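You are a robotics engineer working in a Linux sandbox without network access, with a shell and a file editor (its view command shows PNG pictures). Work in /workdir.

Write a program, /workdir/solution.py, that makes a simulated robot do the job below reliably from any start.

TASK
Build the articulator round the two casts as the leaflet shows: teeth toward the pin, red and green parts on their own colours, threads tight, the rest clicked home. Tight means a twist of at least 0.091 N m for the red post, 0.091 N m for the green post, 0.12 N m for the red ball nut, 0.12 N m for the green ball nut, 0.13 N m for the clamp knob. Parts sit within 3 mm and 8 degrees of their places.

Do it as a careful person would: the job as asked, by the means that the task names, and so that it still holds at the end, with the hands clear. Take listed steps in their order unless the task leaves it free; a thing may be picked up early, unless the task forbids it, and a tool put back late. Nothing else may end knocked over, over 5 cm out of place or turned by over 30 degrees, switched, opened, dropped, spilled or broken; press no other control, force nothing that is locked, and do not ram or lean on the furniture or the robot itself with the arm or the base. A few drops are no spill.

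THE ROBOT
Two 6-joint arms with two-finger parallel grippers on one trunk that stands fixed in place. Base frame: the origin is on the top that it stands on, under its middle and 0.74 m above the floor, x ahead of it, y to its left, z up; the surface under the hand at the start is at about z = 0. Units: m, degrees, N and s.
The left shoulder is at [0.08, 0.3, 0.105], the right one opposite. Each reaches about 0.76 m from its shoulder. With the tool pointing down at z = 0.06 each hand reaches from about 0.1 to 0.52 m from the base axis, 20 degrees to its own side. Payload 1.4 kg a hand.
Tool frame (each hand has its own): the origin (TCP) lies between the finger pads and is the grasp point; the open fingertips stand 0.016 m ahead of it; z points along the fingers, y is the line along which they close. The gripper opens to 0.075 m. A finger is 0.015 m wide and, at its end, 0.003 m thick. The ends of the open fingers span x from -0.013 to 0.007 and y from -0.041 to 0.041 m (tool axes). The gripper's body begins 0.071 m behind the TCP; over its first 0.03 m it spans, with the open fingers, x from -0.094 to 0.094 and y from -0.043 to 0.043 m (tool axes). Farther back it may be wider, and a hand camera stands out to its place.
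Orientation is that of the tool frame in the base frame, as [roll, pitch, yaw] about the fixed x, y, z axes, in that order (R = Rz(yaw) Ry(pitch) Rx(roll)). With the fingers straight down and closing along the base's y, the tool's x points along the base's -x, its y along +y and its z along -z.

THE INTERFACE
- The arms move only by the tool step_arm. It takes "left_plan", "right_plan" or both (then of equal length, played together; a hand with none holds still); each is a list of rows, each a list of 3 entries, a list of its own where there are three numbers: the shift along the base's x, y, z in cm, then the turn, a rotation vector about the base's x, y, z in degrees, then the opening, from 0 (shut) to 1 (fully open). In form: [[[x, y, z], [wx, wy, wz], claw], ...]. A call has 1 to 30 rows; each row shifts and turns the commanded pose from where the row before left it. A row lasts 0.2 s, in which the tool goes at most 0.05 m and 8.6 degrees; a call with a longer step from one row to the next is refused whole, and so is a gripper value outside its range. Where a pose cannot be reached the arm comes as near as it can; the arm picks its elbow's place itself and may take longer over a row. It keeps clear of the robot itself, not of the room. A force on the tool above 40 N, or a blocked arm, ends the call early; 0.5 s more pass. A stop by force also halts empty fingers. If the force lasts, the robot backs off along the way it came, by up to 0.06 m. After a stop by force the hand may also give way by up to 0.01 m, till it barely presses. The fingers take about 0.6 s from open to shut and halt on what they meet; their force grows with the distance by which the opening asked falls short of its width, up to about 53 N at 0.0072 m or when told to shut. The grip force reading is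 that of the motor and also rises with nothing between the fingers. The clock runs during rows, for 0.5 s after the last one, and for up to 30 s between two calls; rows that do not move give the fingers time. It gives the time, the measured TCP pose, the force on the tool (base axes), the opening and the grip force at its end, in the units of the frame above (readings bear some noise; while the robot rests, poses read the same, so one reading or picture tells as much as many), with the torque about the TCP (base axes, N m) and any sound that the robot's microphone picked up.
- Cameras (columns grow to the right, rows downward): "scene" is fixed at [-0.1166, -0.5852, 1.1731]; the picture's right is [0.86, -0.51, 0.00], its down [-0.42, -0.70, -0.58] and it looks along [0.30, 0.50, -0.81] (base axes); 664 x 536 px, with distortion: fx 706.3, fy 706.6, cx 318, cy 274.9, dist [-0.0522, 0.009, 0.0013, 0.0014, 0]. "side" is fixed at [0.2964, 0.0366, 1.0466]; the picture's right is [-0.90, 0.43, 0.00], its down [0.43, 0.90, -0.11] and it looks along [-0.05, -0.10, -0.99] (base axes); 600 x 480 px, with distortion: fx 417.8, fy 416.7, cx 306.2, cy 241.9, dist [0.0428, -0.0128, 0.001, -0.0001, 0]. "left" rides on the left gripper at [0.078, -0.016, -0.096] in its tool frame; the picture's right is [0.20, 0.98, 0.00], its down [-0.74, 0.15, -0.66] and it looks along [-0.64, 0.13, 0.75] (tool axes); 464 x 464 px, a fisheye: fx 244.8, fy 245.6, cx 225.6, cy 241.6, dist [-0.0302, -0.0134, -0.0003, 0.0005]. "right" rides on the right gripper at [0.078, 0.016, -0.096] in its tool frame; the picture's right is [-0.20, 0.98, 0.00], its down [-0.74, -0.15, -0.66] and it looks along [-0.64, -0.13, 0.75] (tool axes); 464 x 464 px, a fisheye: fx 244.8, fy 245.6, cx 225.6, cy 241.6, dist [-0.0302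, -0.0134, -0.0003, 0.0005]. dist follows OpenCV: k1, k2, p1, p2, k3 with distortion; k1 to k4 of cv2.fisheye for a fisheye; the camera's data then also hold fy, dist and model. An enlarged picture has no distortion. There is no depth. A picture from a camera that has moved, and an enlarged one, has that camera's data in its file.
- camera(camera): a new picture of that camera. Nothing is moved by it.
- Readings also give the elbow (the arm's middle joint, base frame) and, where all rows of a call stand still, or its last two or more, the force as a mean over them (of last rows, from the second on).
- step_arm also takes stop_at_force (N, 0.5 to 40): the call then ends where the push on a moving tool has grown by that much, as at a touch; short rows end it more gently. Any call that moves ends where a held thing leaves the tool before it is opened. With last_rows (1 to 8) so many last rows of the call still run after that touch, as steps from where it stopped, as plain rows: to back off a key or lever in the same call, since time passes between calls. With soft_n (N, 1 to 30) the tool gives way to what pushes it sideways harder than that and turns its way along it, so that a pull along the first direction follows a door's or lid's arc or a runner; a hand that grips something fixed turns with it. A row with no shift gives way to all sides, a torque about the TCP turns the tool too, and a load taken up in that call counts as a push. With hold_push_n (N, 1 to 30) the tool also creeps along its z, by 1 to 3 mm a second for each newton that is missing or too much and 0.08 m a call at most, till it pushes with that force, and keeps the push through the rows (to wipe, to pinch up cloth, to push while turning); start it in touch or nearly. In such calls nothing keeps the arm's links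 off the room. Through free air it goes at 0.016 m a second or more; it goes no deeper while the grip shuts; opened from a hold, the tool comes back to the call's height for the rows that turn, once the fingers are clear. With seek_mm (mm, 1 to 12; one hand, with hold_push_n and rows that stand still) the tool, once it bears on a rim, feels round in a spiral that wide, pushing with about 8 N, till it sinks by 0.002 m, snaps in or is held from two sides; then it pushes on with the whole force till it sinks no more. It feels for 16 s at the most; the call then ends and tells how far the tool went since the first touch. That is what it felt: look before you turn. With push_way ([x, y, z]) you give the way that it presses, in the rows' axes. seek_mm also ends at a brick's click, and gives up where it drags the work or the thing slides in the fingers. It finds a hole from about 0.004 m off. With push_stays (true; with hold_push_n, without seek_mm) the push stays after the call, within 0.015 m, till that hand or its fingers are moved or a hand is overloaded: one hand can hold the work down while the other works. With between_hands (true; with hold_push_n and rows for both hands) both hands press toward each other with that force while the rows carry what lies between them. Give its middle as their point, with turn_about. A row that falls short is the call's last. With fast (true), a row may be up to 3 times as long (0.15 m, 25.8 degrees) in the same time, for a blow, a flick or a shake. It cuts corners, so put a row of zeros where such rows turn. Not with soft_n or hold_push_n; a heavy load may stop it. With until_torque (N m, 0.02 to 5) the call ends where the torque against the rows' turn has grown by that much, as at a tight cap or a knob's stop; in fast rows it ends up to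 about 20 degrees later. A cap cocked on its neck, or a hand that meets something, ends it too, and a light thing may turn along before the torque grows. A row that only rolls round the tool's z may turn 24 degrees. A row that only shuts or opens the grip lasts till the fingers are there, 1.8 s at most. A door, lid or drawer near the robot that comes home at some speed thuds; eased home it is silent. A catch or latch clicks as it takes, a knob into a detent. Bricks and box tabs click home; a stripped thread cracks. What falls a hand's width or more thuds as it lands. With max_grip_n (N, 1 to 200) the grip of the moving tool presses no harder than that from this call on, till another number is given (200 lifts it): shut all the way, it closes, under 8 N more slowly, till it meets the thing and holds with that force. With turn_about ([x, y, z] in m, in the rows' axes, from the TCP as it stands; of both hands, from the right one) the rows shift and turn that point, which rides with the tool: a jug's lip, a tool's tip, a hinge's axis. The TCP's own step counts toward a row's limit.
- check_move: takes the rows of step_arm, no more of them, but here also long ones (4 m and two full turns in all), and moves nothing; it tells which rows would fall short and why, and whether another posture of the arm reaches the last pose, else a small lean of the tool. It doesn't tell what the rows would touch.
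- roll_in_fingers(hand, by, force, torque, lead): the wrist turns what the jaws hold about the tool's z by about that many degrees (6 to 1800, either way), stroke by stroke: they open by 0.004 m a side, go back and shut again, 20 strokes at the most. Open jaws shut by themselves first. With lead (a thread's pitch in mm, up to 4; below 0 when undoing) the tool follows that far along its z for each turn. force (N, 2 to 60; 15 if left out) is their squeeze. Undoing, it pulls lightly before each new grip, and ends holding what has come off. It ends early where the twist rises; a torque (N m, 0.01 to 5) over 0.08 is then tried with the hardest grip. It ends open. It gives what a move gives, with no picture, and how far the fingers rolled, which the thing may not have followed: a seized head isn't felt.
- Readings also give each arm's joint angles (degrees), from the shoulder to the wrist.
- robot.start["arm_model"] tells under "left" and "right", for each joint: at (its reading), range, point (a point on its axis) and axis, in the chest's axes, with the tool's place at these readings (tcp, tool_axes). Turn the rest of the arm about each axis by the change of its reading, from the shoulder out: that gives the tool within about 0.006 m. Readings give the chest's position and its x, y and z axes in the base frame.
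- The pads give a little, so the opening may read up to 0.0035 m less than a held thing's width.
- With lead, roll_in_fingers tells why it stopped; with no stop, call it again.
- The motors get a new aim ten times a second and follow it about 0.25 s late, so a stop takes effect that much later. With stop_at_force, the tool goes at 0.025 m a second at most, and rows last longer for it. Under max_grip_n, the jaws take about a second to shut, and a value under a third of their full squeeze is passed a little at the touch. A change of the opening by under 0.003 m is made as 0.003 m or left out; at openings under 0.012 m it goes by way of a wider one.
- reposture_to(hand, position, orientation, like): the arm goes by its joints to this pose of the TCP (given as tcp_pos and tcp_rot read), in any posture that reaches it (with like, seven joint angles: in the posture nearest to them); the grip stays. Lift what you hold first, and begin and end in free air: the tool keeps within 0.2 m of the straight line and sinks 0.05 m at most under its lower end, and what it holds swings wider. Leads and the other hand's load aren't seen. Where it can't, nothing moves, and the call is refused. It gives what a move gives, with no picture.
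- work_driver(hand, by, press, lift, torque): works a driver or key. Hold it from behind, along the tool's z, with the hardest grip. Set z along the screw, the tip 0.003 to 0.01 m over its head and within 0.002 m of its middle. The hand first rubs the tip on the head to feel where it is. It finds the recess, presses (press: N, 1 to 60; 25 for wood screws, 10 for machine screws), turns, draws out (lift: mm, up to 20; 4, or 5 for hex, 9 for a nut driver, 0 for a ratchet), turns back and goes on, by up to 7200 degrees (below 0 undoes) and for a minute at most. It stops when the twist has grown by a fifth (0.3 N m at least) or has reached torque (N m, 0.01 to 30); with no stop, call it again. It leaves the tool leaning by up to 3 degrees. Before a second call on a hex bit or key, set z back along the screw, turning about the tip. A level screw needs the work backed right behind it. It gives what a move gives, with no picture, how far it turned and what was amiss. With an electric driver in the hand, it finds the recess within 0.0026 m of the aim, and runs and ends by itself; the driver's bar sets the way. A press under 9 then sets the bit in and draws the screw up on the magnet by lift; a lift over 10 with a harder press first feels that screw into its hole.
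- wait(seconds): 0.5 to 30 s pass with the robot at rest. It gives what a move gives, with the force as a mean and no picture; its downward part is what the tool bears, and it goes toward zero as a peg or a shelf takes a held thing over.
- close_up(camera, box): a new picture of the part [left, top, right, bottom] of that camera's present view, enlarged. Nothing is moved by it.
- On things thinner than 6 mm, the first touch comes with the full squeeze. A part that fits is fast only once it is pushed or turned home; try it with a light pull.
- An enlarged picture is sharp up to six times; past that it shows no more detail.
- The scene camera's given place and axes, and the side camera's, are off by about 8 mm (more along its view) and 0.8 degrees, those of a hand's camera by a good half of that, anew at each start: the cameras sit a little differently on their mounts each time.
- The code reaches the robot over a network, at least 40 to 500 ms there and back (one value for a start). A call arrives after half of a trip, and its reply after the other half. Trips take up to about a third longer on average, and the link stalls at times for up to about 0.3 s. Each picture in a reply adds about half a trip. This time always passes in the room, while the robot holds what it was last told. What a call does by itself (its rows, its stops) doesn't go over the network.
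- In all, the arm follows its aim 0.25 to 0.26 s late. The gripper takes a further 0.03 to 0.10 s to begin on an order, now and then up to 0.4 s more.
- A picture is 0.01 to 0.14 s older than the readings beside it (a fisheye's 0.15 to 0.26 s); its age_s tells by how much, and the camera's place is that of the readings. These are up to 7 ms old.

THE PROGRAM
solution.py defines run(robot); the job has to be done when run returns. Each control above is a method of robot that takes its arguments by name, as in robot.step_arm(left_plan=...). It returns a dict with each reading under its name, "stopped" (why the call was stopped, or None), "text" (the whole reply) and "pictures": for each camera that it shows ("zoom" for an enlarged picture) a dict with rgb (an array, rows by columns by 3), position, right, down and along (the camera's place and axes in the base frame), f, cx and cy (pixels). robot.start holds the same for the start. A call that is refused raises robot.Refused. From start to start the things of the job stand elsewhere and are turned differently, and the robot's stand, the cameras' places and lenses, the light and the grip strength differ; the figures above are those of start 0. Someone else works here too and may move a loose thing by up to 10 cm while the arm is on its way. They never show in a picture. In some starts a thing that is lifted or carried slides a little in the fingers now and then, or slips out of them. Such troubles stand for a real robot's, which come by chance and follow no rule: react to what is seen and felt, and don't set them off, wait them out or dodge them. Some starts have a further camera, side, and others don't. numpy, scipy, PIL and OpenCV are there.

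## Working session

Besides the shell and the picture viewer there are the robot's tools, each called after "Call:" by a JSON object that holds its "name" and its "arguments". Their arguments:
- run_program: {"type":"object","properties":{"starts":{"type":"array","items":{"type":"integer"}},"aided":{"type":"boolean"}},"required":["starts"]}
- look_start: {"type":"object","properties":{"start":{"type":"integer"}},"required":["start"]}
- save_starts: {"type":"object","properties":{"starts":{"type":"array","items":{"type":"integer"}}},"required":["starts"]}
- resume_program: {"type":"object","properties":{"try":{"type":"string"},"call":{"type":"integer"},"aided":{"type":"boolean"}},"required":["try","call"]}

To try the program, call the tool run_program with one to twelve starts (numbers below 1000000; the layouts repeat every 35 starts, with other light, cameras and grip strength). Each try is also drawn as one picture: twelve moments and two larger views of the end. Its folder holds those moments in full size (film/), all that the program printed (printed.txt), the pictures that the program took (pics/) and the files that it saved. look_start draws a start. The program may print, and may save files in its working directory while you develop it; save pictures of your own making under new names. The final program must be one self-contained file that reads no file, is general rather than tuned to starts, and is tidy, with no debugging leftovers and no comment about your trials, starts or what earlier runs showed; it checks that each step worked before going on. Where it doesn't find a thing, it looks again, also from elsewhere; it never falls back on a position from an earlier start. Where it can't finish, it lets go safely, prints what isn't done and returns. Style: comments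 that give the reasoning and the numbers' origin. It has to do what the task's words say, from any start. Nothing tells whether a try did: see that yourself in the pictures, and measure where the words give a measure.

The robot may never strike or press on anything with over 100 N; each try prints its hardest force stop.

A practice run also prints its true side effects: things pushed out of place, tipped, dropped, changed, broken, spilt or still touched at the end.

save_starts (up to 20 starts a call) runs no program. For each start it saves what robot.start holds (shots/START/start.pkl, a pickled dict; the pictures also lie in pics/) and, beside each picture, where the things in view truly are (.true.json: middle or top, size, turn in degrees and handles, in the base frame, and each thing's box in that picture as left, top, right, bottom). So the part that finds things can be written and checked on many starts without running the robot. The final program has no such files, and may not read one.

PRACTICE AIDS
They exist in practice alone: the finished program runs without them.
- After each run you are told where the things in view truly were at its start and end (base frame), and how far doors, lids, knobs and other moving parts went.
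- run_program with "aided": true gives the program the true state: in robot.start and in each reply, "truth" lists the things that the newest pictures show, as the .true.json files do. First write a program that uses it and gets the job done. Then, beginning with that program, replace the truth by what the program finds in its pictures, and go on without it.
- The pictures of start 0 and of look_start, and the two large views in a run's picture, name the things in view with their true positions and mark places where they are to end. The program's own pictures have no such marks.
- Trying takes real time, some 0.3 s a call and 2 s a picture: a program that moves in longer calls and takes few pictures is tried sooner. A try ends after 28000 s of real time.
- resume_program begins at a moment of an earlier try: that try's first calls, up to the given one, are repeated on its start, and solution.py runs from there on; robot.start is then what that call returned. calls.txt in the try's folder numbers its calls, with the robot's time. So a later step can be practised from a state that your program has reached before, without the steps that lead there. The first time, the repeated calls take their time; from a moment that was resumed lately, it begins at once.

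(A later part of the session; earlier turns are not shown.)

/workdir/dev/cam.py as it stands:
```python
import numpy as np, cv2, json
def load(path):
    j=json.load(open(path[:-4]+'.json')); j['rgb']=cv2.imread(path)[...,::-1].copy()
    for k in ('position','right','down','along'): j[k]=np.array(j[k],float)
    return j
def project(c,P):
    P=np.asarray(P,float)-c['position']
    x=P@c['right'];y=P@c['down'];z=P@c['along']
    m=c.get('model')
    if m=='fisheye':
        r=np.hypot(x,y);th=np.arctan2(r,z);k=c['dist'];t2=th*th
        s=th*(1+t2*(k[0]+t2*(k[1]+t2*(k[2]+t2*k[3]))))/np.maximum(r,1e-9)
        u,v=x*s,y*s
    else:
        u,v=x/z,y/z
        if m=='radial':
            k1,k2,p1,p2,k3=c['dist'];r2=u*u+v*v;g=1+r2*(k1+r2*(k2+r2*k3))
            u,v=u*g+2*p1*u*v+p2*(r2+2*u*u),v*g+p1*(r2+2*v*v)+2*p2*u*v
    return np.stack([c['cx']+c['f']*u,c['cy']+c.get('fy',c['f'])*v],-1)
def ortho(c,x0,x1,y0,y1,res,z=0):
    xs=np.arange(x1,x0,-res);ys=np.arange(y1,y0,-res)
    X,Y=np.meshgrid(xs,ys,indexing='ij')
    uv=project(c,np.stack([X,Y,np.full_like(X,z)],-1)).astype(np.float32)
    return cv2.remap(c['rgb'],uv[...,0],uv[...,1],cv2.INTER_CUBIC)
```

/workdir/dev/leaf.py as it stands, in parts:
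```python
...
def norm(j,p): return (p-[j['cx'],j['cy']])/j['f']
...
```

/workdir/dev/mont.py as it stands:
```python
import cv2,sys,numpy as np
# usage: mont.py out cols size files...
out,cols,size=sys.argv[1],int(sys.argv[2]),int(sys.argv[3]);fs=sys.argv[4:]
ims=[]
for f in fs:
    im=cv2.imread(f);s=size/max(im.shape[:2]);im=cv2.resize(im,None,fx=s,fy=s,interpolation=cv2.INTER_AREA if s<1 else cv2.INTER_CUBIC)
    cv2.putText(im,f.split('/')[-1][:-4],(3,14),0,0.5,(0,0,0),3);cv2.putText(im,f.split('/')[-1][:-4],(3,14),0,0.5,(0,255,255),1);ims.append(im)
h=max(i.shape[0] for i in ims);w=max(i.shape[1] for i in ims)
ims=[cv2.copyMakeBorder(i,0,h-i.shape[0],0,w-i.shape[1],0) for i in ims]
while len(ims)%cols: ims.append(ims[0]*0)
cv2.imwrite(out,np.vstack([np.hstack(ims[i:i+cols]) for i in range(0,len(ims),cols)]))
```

```bash
cd /workdir; mkdir -p src; cat > src/00_head.py <<'EOF'
"""Builds the dental articulator of the leaflet with two soft arms."""
import math

import cv2
import numpy as np
from scipy import ndimage
from scipy.spatial import ConvexHull
from scipy.spatial.transform import Rotation

MM = 0.001
DEG = math.pi / 180
X, Y, Z = np.eye(3)

EOF
cat > src/10_geom.py <<'EOF'

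# ======================================================================================
# Poses. A pose is a 4 x 4 matrix; lengths are metres and angles radians.
# ======================================================================================

def unit(v):
    v = np.asarray(v, float)
    return v / np.maximum(np.linalg.norm(v, axis=-1, keepdims=True), 1e-12)


def rot(vector):
    """Rotation matrix of a rotation vector."""
    return cv2.Rodrigues(np.asarray(vector, float))[0]


def rotvec(matrix):
    return Rotation.from_matrix(matrix[:3, :3]).as_rotvec()


def pose(place=(0, 0, 0), rotation=None):
    T = np.eye(4)
    T[:3, 3] = place
    if rotation is not None:
        T[:3, :3] = rotation
    return T


def inv(T):
    return pose(-T[:3, :3].T @ T[:3, 3], T[:3, :3].T)


def apply(T, points):
    return np.asarray(points, float) @ T[:3, :3].T + T[:3, 3]


def shifted(T, shift):
    return pose(T[:3, 3] + shift, T[:3, :3])


def nudged(T, step):
    """T shifted by step[:3] and turned about its own origin by step[3:], both in outer axes."""
    return pose(T[:3, 3] + step[:3], rot(step[3:]) @ T[:3, :3])


def difference(A, B):
    """The step that nudges B onto A."""
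    return np.r_[A[:3, 3] - B[:3, 3], rotvec(A[:3, :3] @ B[:3, :3].T)]


def angle_between(a, b):
    return math.atan2(np.linalg.norm(np.cross(a, b)), np.dot(a, b))


def swing(a, b):
    """The smallest rotation that takes direction a to direction b."""
    axis = np.cross(a, b)
    if np.linalg.norm(axis) < 1e-9:
        axis = np.cross(a, X if abs(a[0]) < 0.9 else Y)
    return rot(unit(axis) * angle_between(a, b))


def yaw_of(T):
    return math.atan2(T[1, 0], T[0, 0])


def wrapped(angle):
    return (angle + math.pi) % (2 * math.pi) - math.pi

EOF
cat > src/20_kin.py <<'EOF'

# ======================================================================================
# Arm geometry, worked out from the joint axes in robot.start["arm_model"]. The left arm is the
# mirror image of the right one, so its joints 1, 5 and 6 are counted the other way round here.
# ======================================================================================

SIDES = ("left", "right")
ARM_BASE = {"left": np.array([0.06, 0.3, 0.105]), "right": np.array([0.06, -0.3, 0.105])}
SHOULDER_OUT, UPPER_ARM, FOREARM, WRIST = 0.02, 0.264, 0.25224, 0.074
FOREARM_KINK = 13.76 * DEG
TCP_FROM_WRIST = np.array([0.044, 0.0, 0.1663])        # the fingers stand beside the roll axis
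JOINT_LOW = np.array([-148, -88, 2, -88, -88, -118]) * DEG
JOINT_HIGH = np.array([148, 118, 175, 88, 88, 118]) * DEG
TOOL_DOWN = np.diag([-1.0, 1.0, -1.0])


def link_frames(side, q):
    """Poses of the upper arm, forearm, wrist link, wrist centre and tool."""
    turn = rot(Z * q[0])
    place = ARM_BASE[side] + turn @ (SHOULDER_OUT * X)
    frames = []
    for lean, length in ((q[1], UPPER_ARM), (q[1] + q[2] - FOREARM_KINK, FOREARM),
                         (q[1] + q[2] + q[3], WRIST)):
        axes = turn @ rot(Y * lean)
        frames.append(pose(place, axes))
        place = place + axes[:, 2] * length
    axes = axes @ rot(X * q[4])
    frames.append(pose(place, axes))
    axes = axes @ rot(Z * q[5])
    return frames + [pose(place + axes @ TCP_FROM_WRIST, axes)]


def forward(side, q):
    return link_frames(side, q)[-1]


def jacobian(side, q):
    """Shift and turn of the TCP for a turn of each joint."""
    upper, fore, wrist, centre, tool = link_frames(side, q)
    points = np.array([ARM_BASE[side]] + [T[:3, 3] for T in (upper, fore, wrist, centre, centre)])
    axes = np.array([Z, upper[:3, 1], upper[:3, 1], upper[:3, 1], centre[:3, 0], centre[:3, 2]])
    return np.vstack([np.cross(axes, tool[:3, 3] - points).T, axes.T])


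def inverse(side, T):
    """Joint angles (elbow up) for one tool pose or a stack of them; NaN beyond the arm's length."""
    R = T[..., :3, :3]
    w = T[..., :3, 3] - R @ TCP_FROM_WRIST - ARM_BASE[side]
    q1 = np.arctan2(w[..., 1], w[..., 0])
    c, s = np.cos(q1)[..., None], np.sin(q1)[..., None]
    out, across = c * R[..., 0, :] + s * R[..., 1, :], c * R[..., 1, :] - s * R[..., 0, :]
    lean = np.arctan2(out[..., 2], R[..., 2, 2]) % (2 * math.pi)
    r = np.hypot(w[..., 0], w[..., 1]) - SHOULDER_OUT - WRIST * np.sin(lean)
    h = w[..., 2] - WRIST * np.cos(lean)
    with np.errstate(invalid="ignore"):
        bend = np.arccos((r * r + h * h - UPPER_ARM ** 2 - FOREARM ** 2) / (2 * UPPER_ARM * FOREARM))
    q2 = np.arctan2(r, h) - np.arctan2(FOREARM * np.sin(bend), UPPER_ARM + FOREARM * np.cos(bend))
    q3 = bend + FOREARM_KINK
    return np.stack([q1, q2, q3, lean - q2 - q3, -np.arcsin(np.clip(across[..., 2], -1, 1)),
                     np.arctan2(across[..., 0], across[..., 1])], -1)


def joint_room(q):
    """How far the tightest joint is from its end; negative for a pose out of reach."""
    return np.nan_to_num(np.minimum(q - JOINT_LOW, JOINT_HIGH - q).min(-1), nan=-1.0)

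EOF
cat > dev/build.py <<'EOF'
import glob,sys
txt=''.join(open(f).read() for f in sorted(glob.glob('/workdir/src/*.py')))
open('/workdir/dev/core.py','w').write(txt.rstrip('\n')+'\n')
if len(sys.argv)>1 and sys.argv[1]=='final': open('/workdir/solution.py','w').write(txt.rstrip('\n')+'\n')
EOF
python3 dev/build.py
cat > dev/simple.py <<'EOF'
# early experiment helper: joint-space moves with tracked command
from core import *
import cam as C, pickle
def readq(r,side):
    a=np.radians(np.array(r[side+'_joint angles']))[[0,1,3,4,5,6]];a[4]-=np.pi/2
    if side=='left': a[[0,4,5]]*=-1
    return a
def readT(r,side):
    return pose(r[side+'_tcp_pos'],Rotation.from_euler('xyz',r[side+'_tcp_rot'],degrees=True).as_matrix())
class Arm:
    def __init__(s,robot,side):
        s.robot,s.side=robot,side;s.r=robot.start;s.cmd=readT(s.r,side);s.open=1.
        s.lens=robot.start['pictures'].get(side)
    def rows(s,Ts):
        out=[]
        for T in Ts:
            d=difference(T,s.cmd);out.append([list(d[:3]*100),list(d[3:]/DEG),s.open]);s.cmd=T
        return out
    def send(s,rows,**k):
        for i in range(0,len(rows),30):
            s.r=s.robot.step_arm(**{s.side+'_plan':rows[i:i+30]},**k)
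            if s.r['stopped'] or 'out of reach' in s.r['text']: print('STOP',s.r['stopped'],[l for l in s.r['text'].split('\n') if 'reach' in l])
        return s.r
    def qpath(s,q,v=0.03,w=6*DEG):
        q0=inverse(s.side,s.cmd);n=1
        while True:
            Ts=[forward(s.side,q0+(q-q0)*i/n) for i in range(n+1)]
            d=np.array([difference(b,a) for a,b in zip(Ts,Ts[1:])])
            if np.linalg.norm(d[:,:3],axis=1).max()<v and np.linalg.norm(d[:,3:],axis=1).max()<w: return Ts[1:]
            n+=1
    def goq(s,q,hold=1,**k): return s.send(s.rows(s.qpath(q)+[forward(s.side,q)]*hold),**k)
    def line(s,T,v=0.03,w=6*DEG,hold=1,**k):
        d=difference(T,s.cmd);n=int(max(np.linalg.norm(d[:3])/v,np.linalg.norm(d[3:])/w))+1
        return s.send(s.rows([nudged(s.cmd,d*(i+1)/n) for i in range(n)]+[T]*hold),**k)
    def T(s): return readT(s.r,s.side)
    def q(s): return inverse(s.side,s.T())
    def camT(s,T=None):
        g=1 if s.side=='right' else -1
        R=np.array([[-g*0.2029,0.9792,0],[-0.7385,-g*0.1531,-0.6567],[-0.643,-g*0.1332,0.7542]]).T
        u,_,v=np.linalg.svd(R)
        return (s.T() if T is None else T)@pose([0.0783,g*0.0162,-0.0963],u@v)
    def zoom(s,pts,margin=8):
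        T=s.camT();c=dict(s.lens,position=T[:3,3],right=T[:3,0],down=T[:3,1],along=T[:3,2])
        uv=C.project(c,pts);lo=np.clip(uv.min(0)-margin,0,440);hi=np.clip(uv.max(0)+margin,20,463)
        return s.robot.close_up(camera=s.side,box=[int(lo[0]),int(lo[1]),int(hi[0]),int(hi[1])])['pictures']['zoom']
EOF
cat > solution.py <<'EOF'
import sys; sys.path.insert(0,'/workdir/dev')
from simple import *
def run(robot):
    th={t['name']:t for t in robot.start['truth']}
    f=th['lower articulator frame'];F=pose(f['centre'][:2]+[0],rot(Z*f['yaw']*DEG))
    box=apply(F,[[x,y,0.015] for x in(-.075,.075) for y in(-.085,.085)])
    rng=np.random.default_rng(1);log=[]
    arms={s:Arm(robot,s) for s in SIDES}
    for side in SIDES:
        a=arms[side]
        if np.linalg.norm(F[:2,3]-ARM_BASE[side][:2])>0.45: continue
        home=inverse(side,a.cmd);n=0
        while n<36:
            q=np.array([rng.uniform(-90,90),rng.uniform(-35,40),rng.uniform(60,140),rng.uniform(30,80),rng.uniform(-30,30),rng.uniform(-112,112)])*DEG
            T=forward(side,q);c=a.camT(T)
            if not 0.135<T[2,3]<0.22 or T[2,2]>-0.72 or T[0,3]>0.40 or T[0,3]<0.17 or c[2,3]<0.17: continue
            p=apply(inv(c),box)
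            if (p[:,2]<0.05).any(): continue
            u=p[:,:2]/p[:,2:]
            if u[:,1].max()>0.05 or u[:,1].min()<-1.15 or abs(u[:,0]).max()>0.95: continue
            if min(t[2,3] for t in a.qpath(q))<min(0.13,a.cmd[2,3]) or max(t[0,3] for t in a.qpath(q))>0.42: continue
            q0=a.q();a.goq(q,hold=2);n+=1
            log.append(dict(side=side,q0=q0,qc=q,r={k:v for k,v in a.r.items() if k!='pictures'},pic=a.zoom(box,14),F=F))
        home[2]-=5*DEG
        a.goq(home)
    pickle.dump(log,open('log.pkl','wb'))
EOF
python3 - <<'EOF'
import sys; sys.path.insert(0,'/workdir/dev')
from simple import *
for s in (0,6):
    d=pickle.load(open(f'/workdir/shots/{s}/start.pkl','rb'))
    for side in SIDES:
        print((inverse(side,readT(d,side))-readq(d,side))/DEG, difference(forward(side,readq(d,side)),readT(d,side)).round(4))
EOF
```

```text
[ 0.00975454 -0.0574838   0.0702083  -0.02664003  0.01024965  0.00970981] [ 0.0002 -0.     -0.      0.0002  0.0002 -0.    ]
[-0.02846966  0.03529413 -0.01521076  0.06957264 -0.020259    0.07137417] [ 0.0002  0.0001  0.0001 -0.0003 -0.0016  0.0017]
[-0.01592248  0.02607931  0.06203042  0.00062401  0.0095015  -0.01594249] [ 0.0003  0.0001  0.0004  0.0001 -0.0016 -0.    ]
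[ 0.05697254  0.01682611 -0.06471766  0.02339103 -0.02145737 -0.04093572] [-0.0005  0.     -0.0002  0.0002  0.0005 -0.0017]
```

Call:
{"name": "run_program", "arguments": {"starts": [28,63], "aided": true}}

```text
start 28: the program ran to its end; ended at 352 s after 150 calls; force stops 0; side effects: none; picture: runs/007_start28/film.png
truly, at the start (base frame, m): lower articulator frame middle [0.3, 0.03, 0.014], turned -90.0 degrees; black mounting plate middle [0.112, 0.104, 0.007], turned 166.0 degrees; yellow lower cast middle [0.172, 0.261, 0.017], turned 21.0 degrees; blue upper cast middle [0.159, -0.215, 0.021], turned -145.0 degrees; orange mounting plate middle [0.171, -0.074, 0.015], turned 49.0 degrees; cross bar middle [0.482, -0.174, 0.004], turned 90.0 degrees; upper articulator frame middle [0.375, 0.215, 0.01], turned -98.0 degrees; guide pin middle [0.417, -0.243, 0.061], turned -92.0 degrees; pin table middle [0.204, 0.129, 0.005], turned 46.0 degrees; red post middle [0.416, -0.076, 0.05], turned -89.0 degrees; green post middle [0.416, -0.118, 0.05], turned -89.0 degrees; red ball nut middle [0.509, -0.274, 0.009], turned 104.0 degrees; green ball nut middle [0.47, -0.2, 0.012], turned -100.0 degrees; clamp knob middle [0.426, -0.017, 0.007], turned 44.0 degrees; joint cap middle [0.247, -0.208, 0.006], turned 126.0 degrees; joint cap middle [0.354, -0.08, 0.016], turned 37.0 degrees
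truly, at the end (base frame, m): lower articulator frame middle [0.3, 0.03, 0.014], turned -90.0 degrees; black mounting plate middle [0.112, 0.104, 0.007], turned 166.0 degrees; yellow lower cast middle [0.172, 0.261, 0.017], turned 21.0 degrees; blue upper cast middle [0.159, -0.215, 0.021], turned -145.0 degrees; orange mounting plate middle [0.171, -0.074, 0.015], turned 49.0 degrees; cross bar middle [0.482, -0.174, 0.004], turned 90.0 degrees; upper articulator frame middle [0.375, 0.215, 0.01], turned -98.0 degrees; guide pin middle [0.417, -0.243, 0.061], turned -92.0 degrees; pin table middle [0.204, 0.129, 0.005], turned 46.0 degrees; red post middle [0.416, -0.076, 0.05], turned -89.0 degrees; green post middle [0.416, -0.118, 0.05], turned -89.0 degrees; red ball nut middle [0.509, -0.274, 0.009], turned 104.0 degrees; green ball nut middle [0.47, -0.2, 0.012], turned -100.0 degrees; clamp knob middle [0.426, -0.017, 0.007], turned 44.0 degrees; joint cap middle [0.247, -0.208, 0.006], turned 126.0 degrees; joint cap middle [0.354, -0.08, 0.016], turned 37.0 degrees

start 63: the program ran to its end; ended at 298 s after 150 calls; force stops 0; side effects: none; picture: runs/007_start63/film.png
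truly, at the start (base frame, m): lower articulator frame middle [0.3, 0.03, 0.014], turned -90.0 degrees; black mounting plate middle [0.112, 0.104, 0.007], turned 166.0 degrees; yellow lower cast middle [0.172, 0.261, 0.017], turned 21.0 degrees; blue upper cast middle [0.159, -0.215, 0.021], turned -145.0 degrees; orange mounting plate middle [0.171, -0.074, 0.015], turned 49.0 degrees; cross bar middle [0.482, -0.174, 0.004], turned 90.0 degrees; upper articulator frame middle [0.375, 0.215, 0.01], turned -98.0 degrees; guide pin middle [0.417, -0.243, 0.061], turned -89.0 degrees; pin table middle [0.204, 0.129, 0.005], turned 46.0 degrees; red post middle [0.416, -0.076, 0.05], turned -89.0 degrees; green post middle [0.416, -0.118, 0.05], turned -89.0 degrees; red ball nut middle [0.509, -0.274, 0.009], turned 104.0 degrees; green ball nut middle [0.47, -0.2, 0.012], turned -100.0 degrees; clamp knob middle [0.426, -0.017, 0.007], turned 44.0 degrees; joint cap middle [0.247, -0.208, 0.006], turned 126.0 degrees; joint cap middle [0.354, -0.08, 0.016], turned 37.0 degrees
truly, at the end (base frame, m): lower articulator frame middle [0.3, 0.03, 0.014], turned -90.0 degrees; black mounting plate middle [0.112, 0.104, 0.007], turned 166.0 degrees; yellow lower cast middle [0.172, 0.261, 0.017], turned 21.0 degrees; blue upper cast middle [0.159, -0.215, 0.021], turned -145.0 degrees; orange mounting plate middle [0.171, -0.074, 0.015], turned 49.0 degrees; cross bar middle [0.482, -0.174, 0.004], turned 90.0 degrees; upper articulator frame middle [0.375, 0.215, 0.01], turned -98.0 degrees; guide pin middle [0.417, -0.243, 0.061], turned -89.0 degrees; pin table middle [0.204, 0.129, 0.005], turned 46.0 degrees; red post middle [0.416, -0.076, 0.05], turned -89.0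 degrees; green post middle [0.416, -0.118, 0.05], turned -89.0 degrees; red ball nut middle [0.509, -0.274, 0.009], turned 104.0 degrees; green ball nut middle [0.47, -0.2, 0.012], turned -100.0 degrees; clamp knob middle [0.426, -0.017, 0.007], turned 44.0 degrees; joint cap middle [0.247, -0.208, 0.006], turned 126.0 degrees; joint cap middle [0.354, -0.08, 0.016], turned 37.0 degrees
```

```bash
cd /workdir; cat runs/007_start*/printed.txt | head; ls -l --time-style=full-iso runs/007_start28/{solution.py,log.pkl} runs/007_start63/{solution.py,log.pkl}; python3 dev/mont.py tmp/m.png 4 400 $(ls runs/007_start28/pics/*zoom.png | sed -n '1p;5p;9p;40p;44p;48p') $(ls runs/007_start63/pics/*zoom.png | sed -n '1p;5p;9p;40p;44p;48p')
python3 - <<'EOF'
import sys; sys.path.insert(0,'/workdir/dev')
from simple import *
np.set_printoptions(precision=2,suppress=True,linewidth=200)
for s in (28,63):
    L=pickle.load(open(f'/workdir/runs/007_start{s}/log.pkl','rb'))
    for side in SIDES:
        E=np.array([(l['qc']-inverse(side,readT(l['r'],side)))/DEG for l in L if l['side']==side]);S=np.array([np.sign(l['qc']-l['q0']) for l in L if l['side']==side]);big=np.array([abs(l['qc']-l['q0'])>4*DEG for l in L if l['side']==side])
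        print(s,side)
        for g in (1,-1):
            print('  ',g,np.array([E[(S[:,j]==g)&big[:,j],j].mean() for j in range(6)]),np.array([E[(S[:,j]==g)&big[:,j],j].std() for j in range(6)]))
print([round(l['pic']['f']) for l in L[:10]])
EOF
```

```text
-rw-r--r-- 1 agent agent 46854904 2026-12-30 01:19:10.753648694 +0000 runs/007_start28/log.pkl
-rw-r--r-- 1 agent agent     1408 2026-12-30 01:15:51.229039155 +0000 runs/007_start28/solution.py
-rw-r--r-- 1 agent agent 46854718 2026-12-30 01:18:50.209647943 +0000 runs/007_start63/log.pkl
-rw-r--r-- 1 agent agent     1408 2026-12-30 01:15:51.728951135 +0000 runs/007_start63/solution.py
28 left
   1 [0.33 0.57 0.94 0.86 0.99 0.75] [0.24 0.2  0.17 0.15 0.21 0.2 ]
   -1 [-0.34 -0.76 -1.14 -0.9  -0.95 -0.82] [0.24 0.23 0.24 0.17 0.24 0.27]
28 right
   1 [0.39 0.75 0.91 0.86 0.95 0.82] [0.23 0.38 0.23 0.26 0.23 0.2 ]
   -1 [-0.34 -0.7  -1.04 -0.95 -0.88 -0.92] [0.18 0.28 0.37 0.19 0.26 0.22]
63 left
   1 [0.32 0.57 0.99 0.81 1.02 0.65] [0.19 0.22 0.2  0.22 0.21 0.16]
   -1 [-0.36 -0.81 -1.05 -0.88 -0.98 -0.79] [0.18 0.25 0.23 0.22 0.18 0.21]
63 right
   1 [0.38 0.7  0.87 0.76 0.96 0.85] [0.18 0.3  0.32 0.21 0.16 0.16]
   -1 [-0.29 -0.69 -0.99 -1.05 -0.87 -0.79] [0.18 0.28 0.26 0.25 0.26 0.2 ]
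[304, 467, 346, 207, 355, 273, 417, 461, 402, 198]
```

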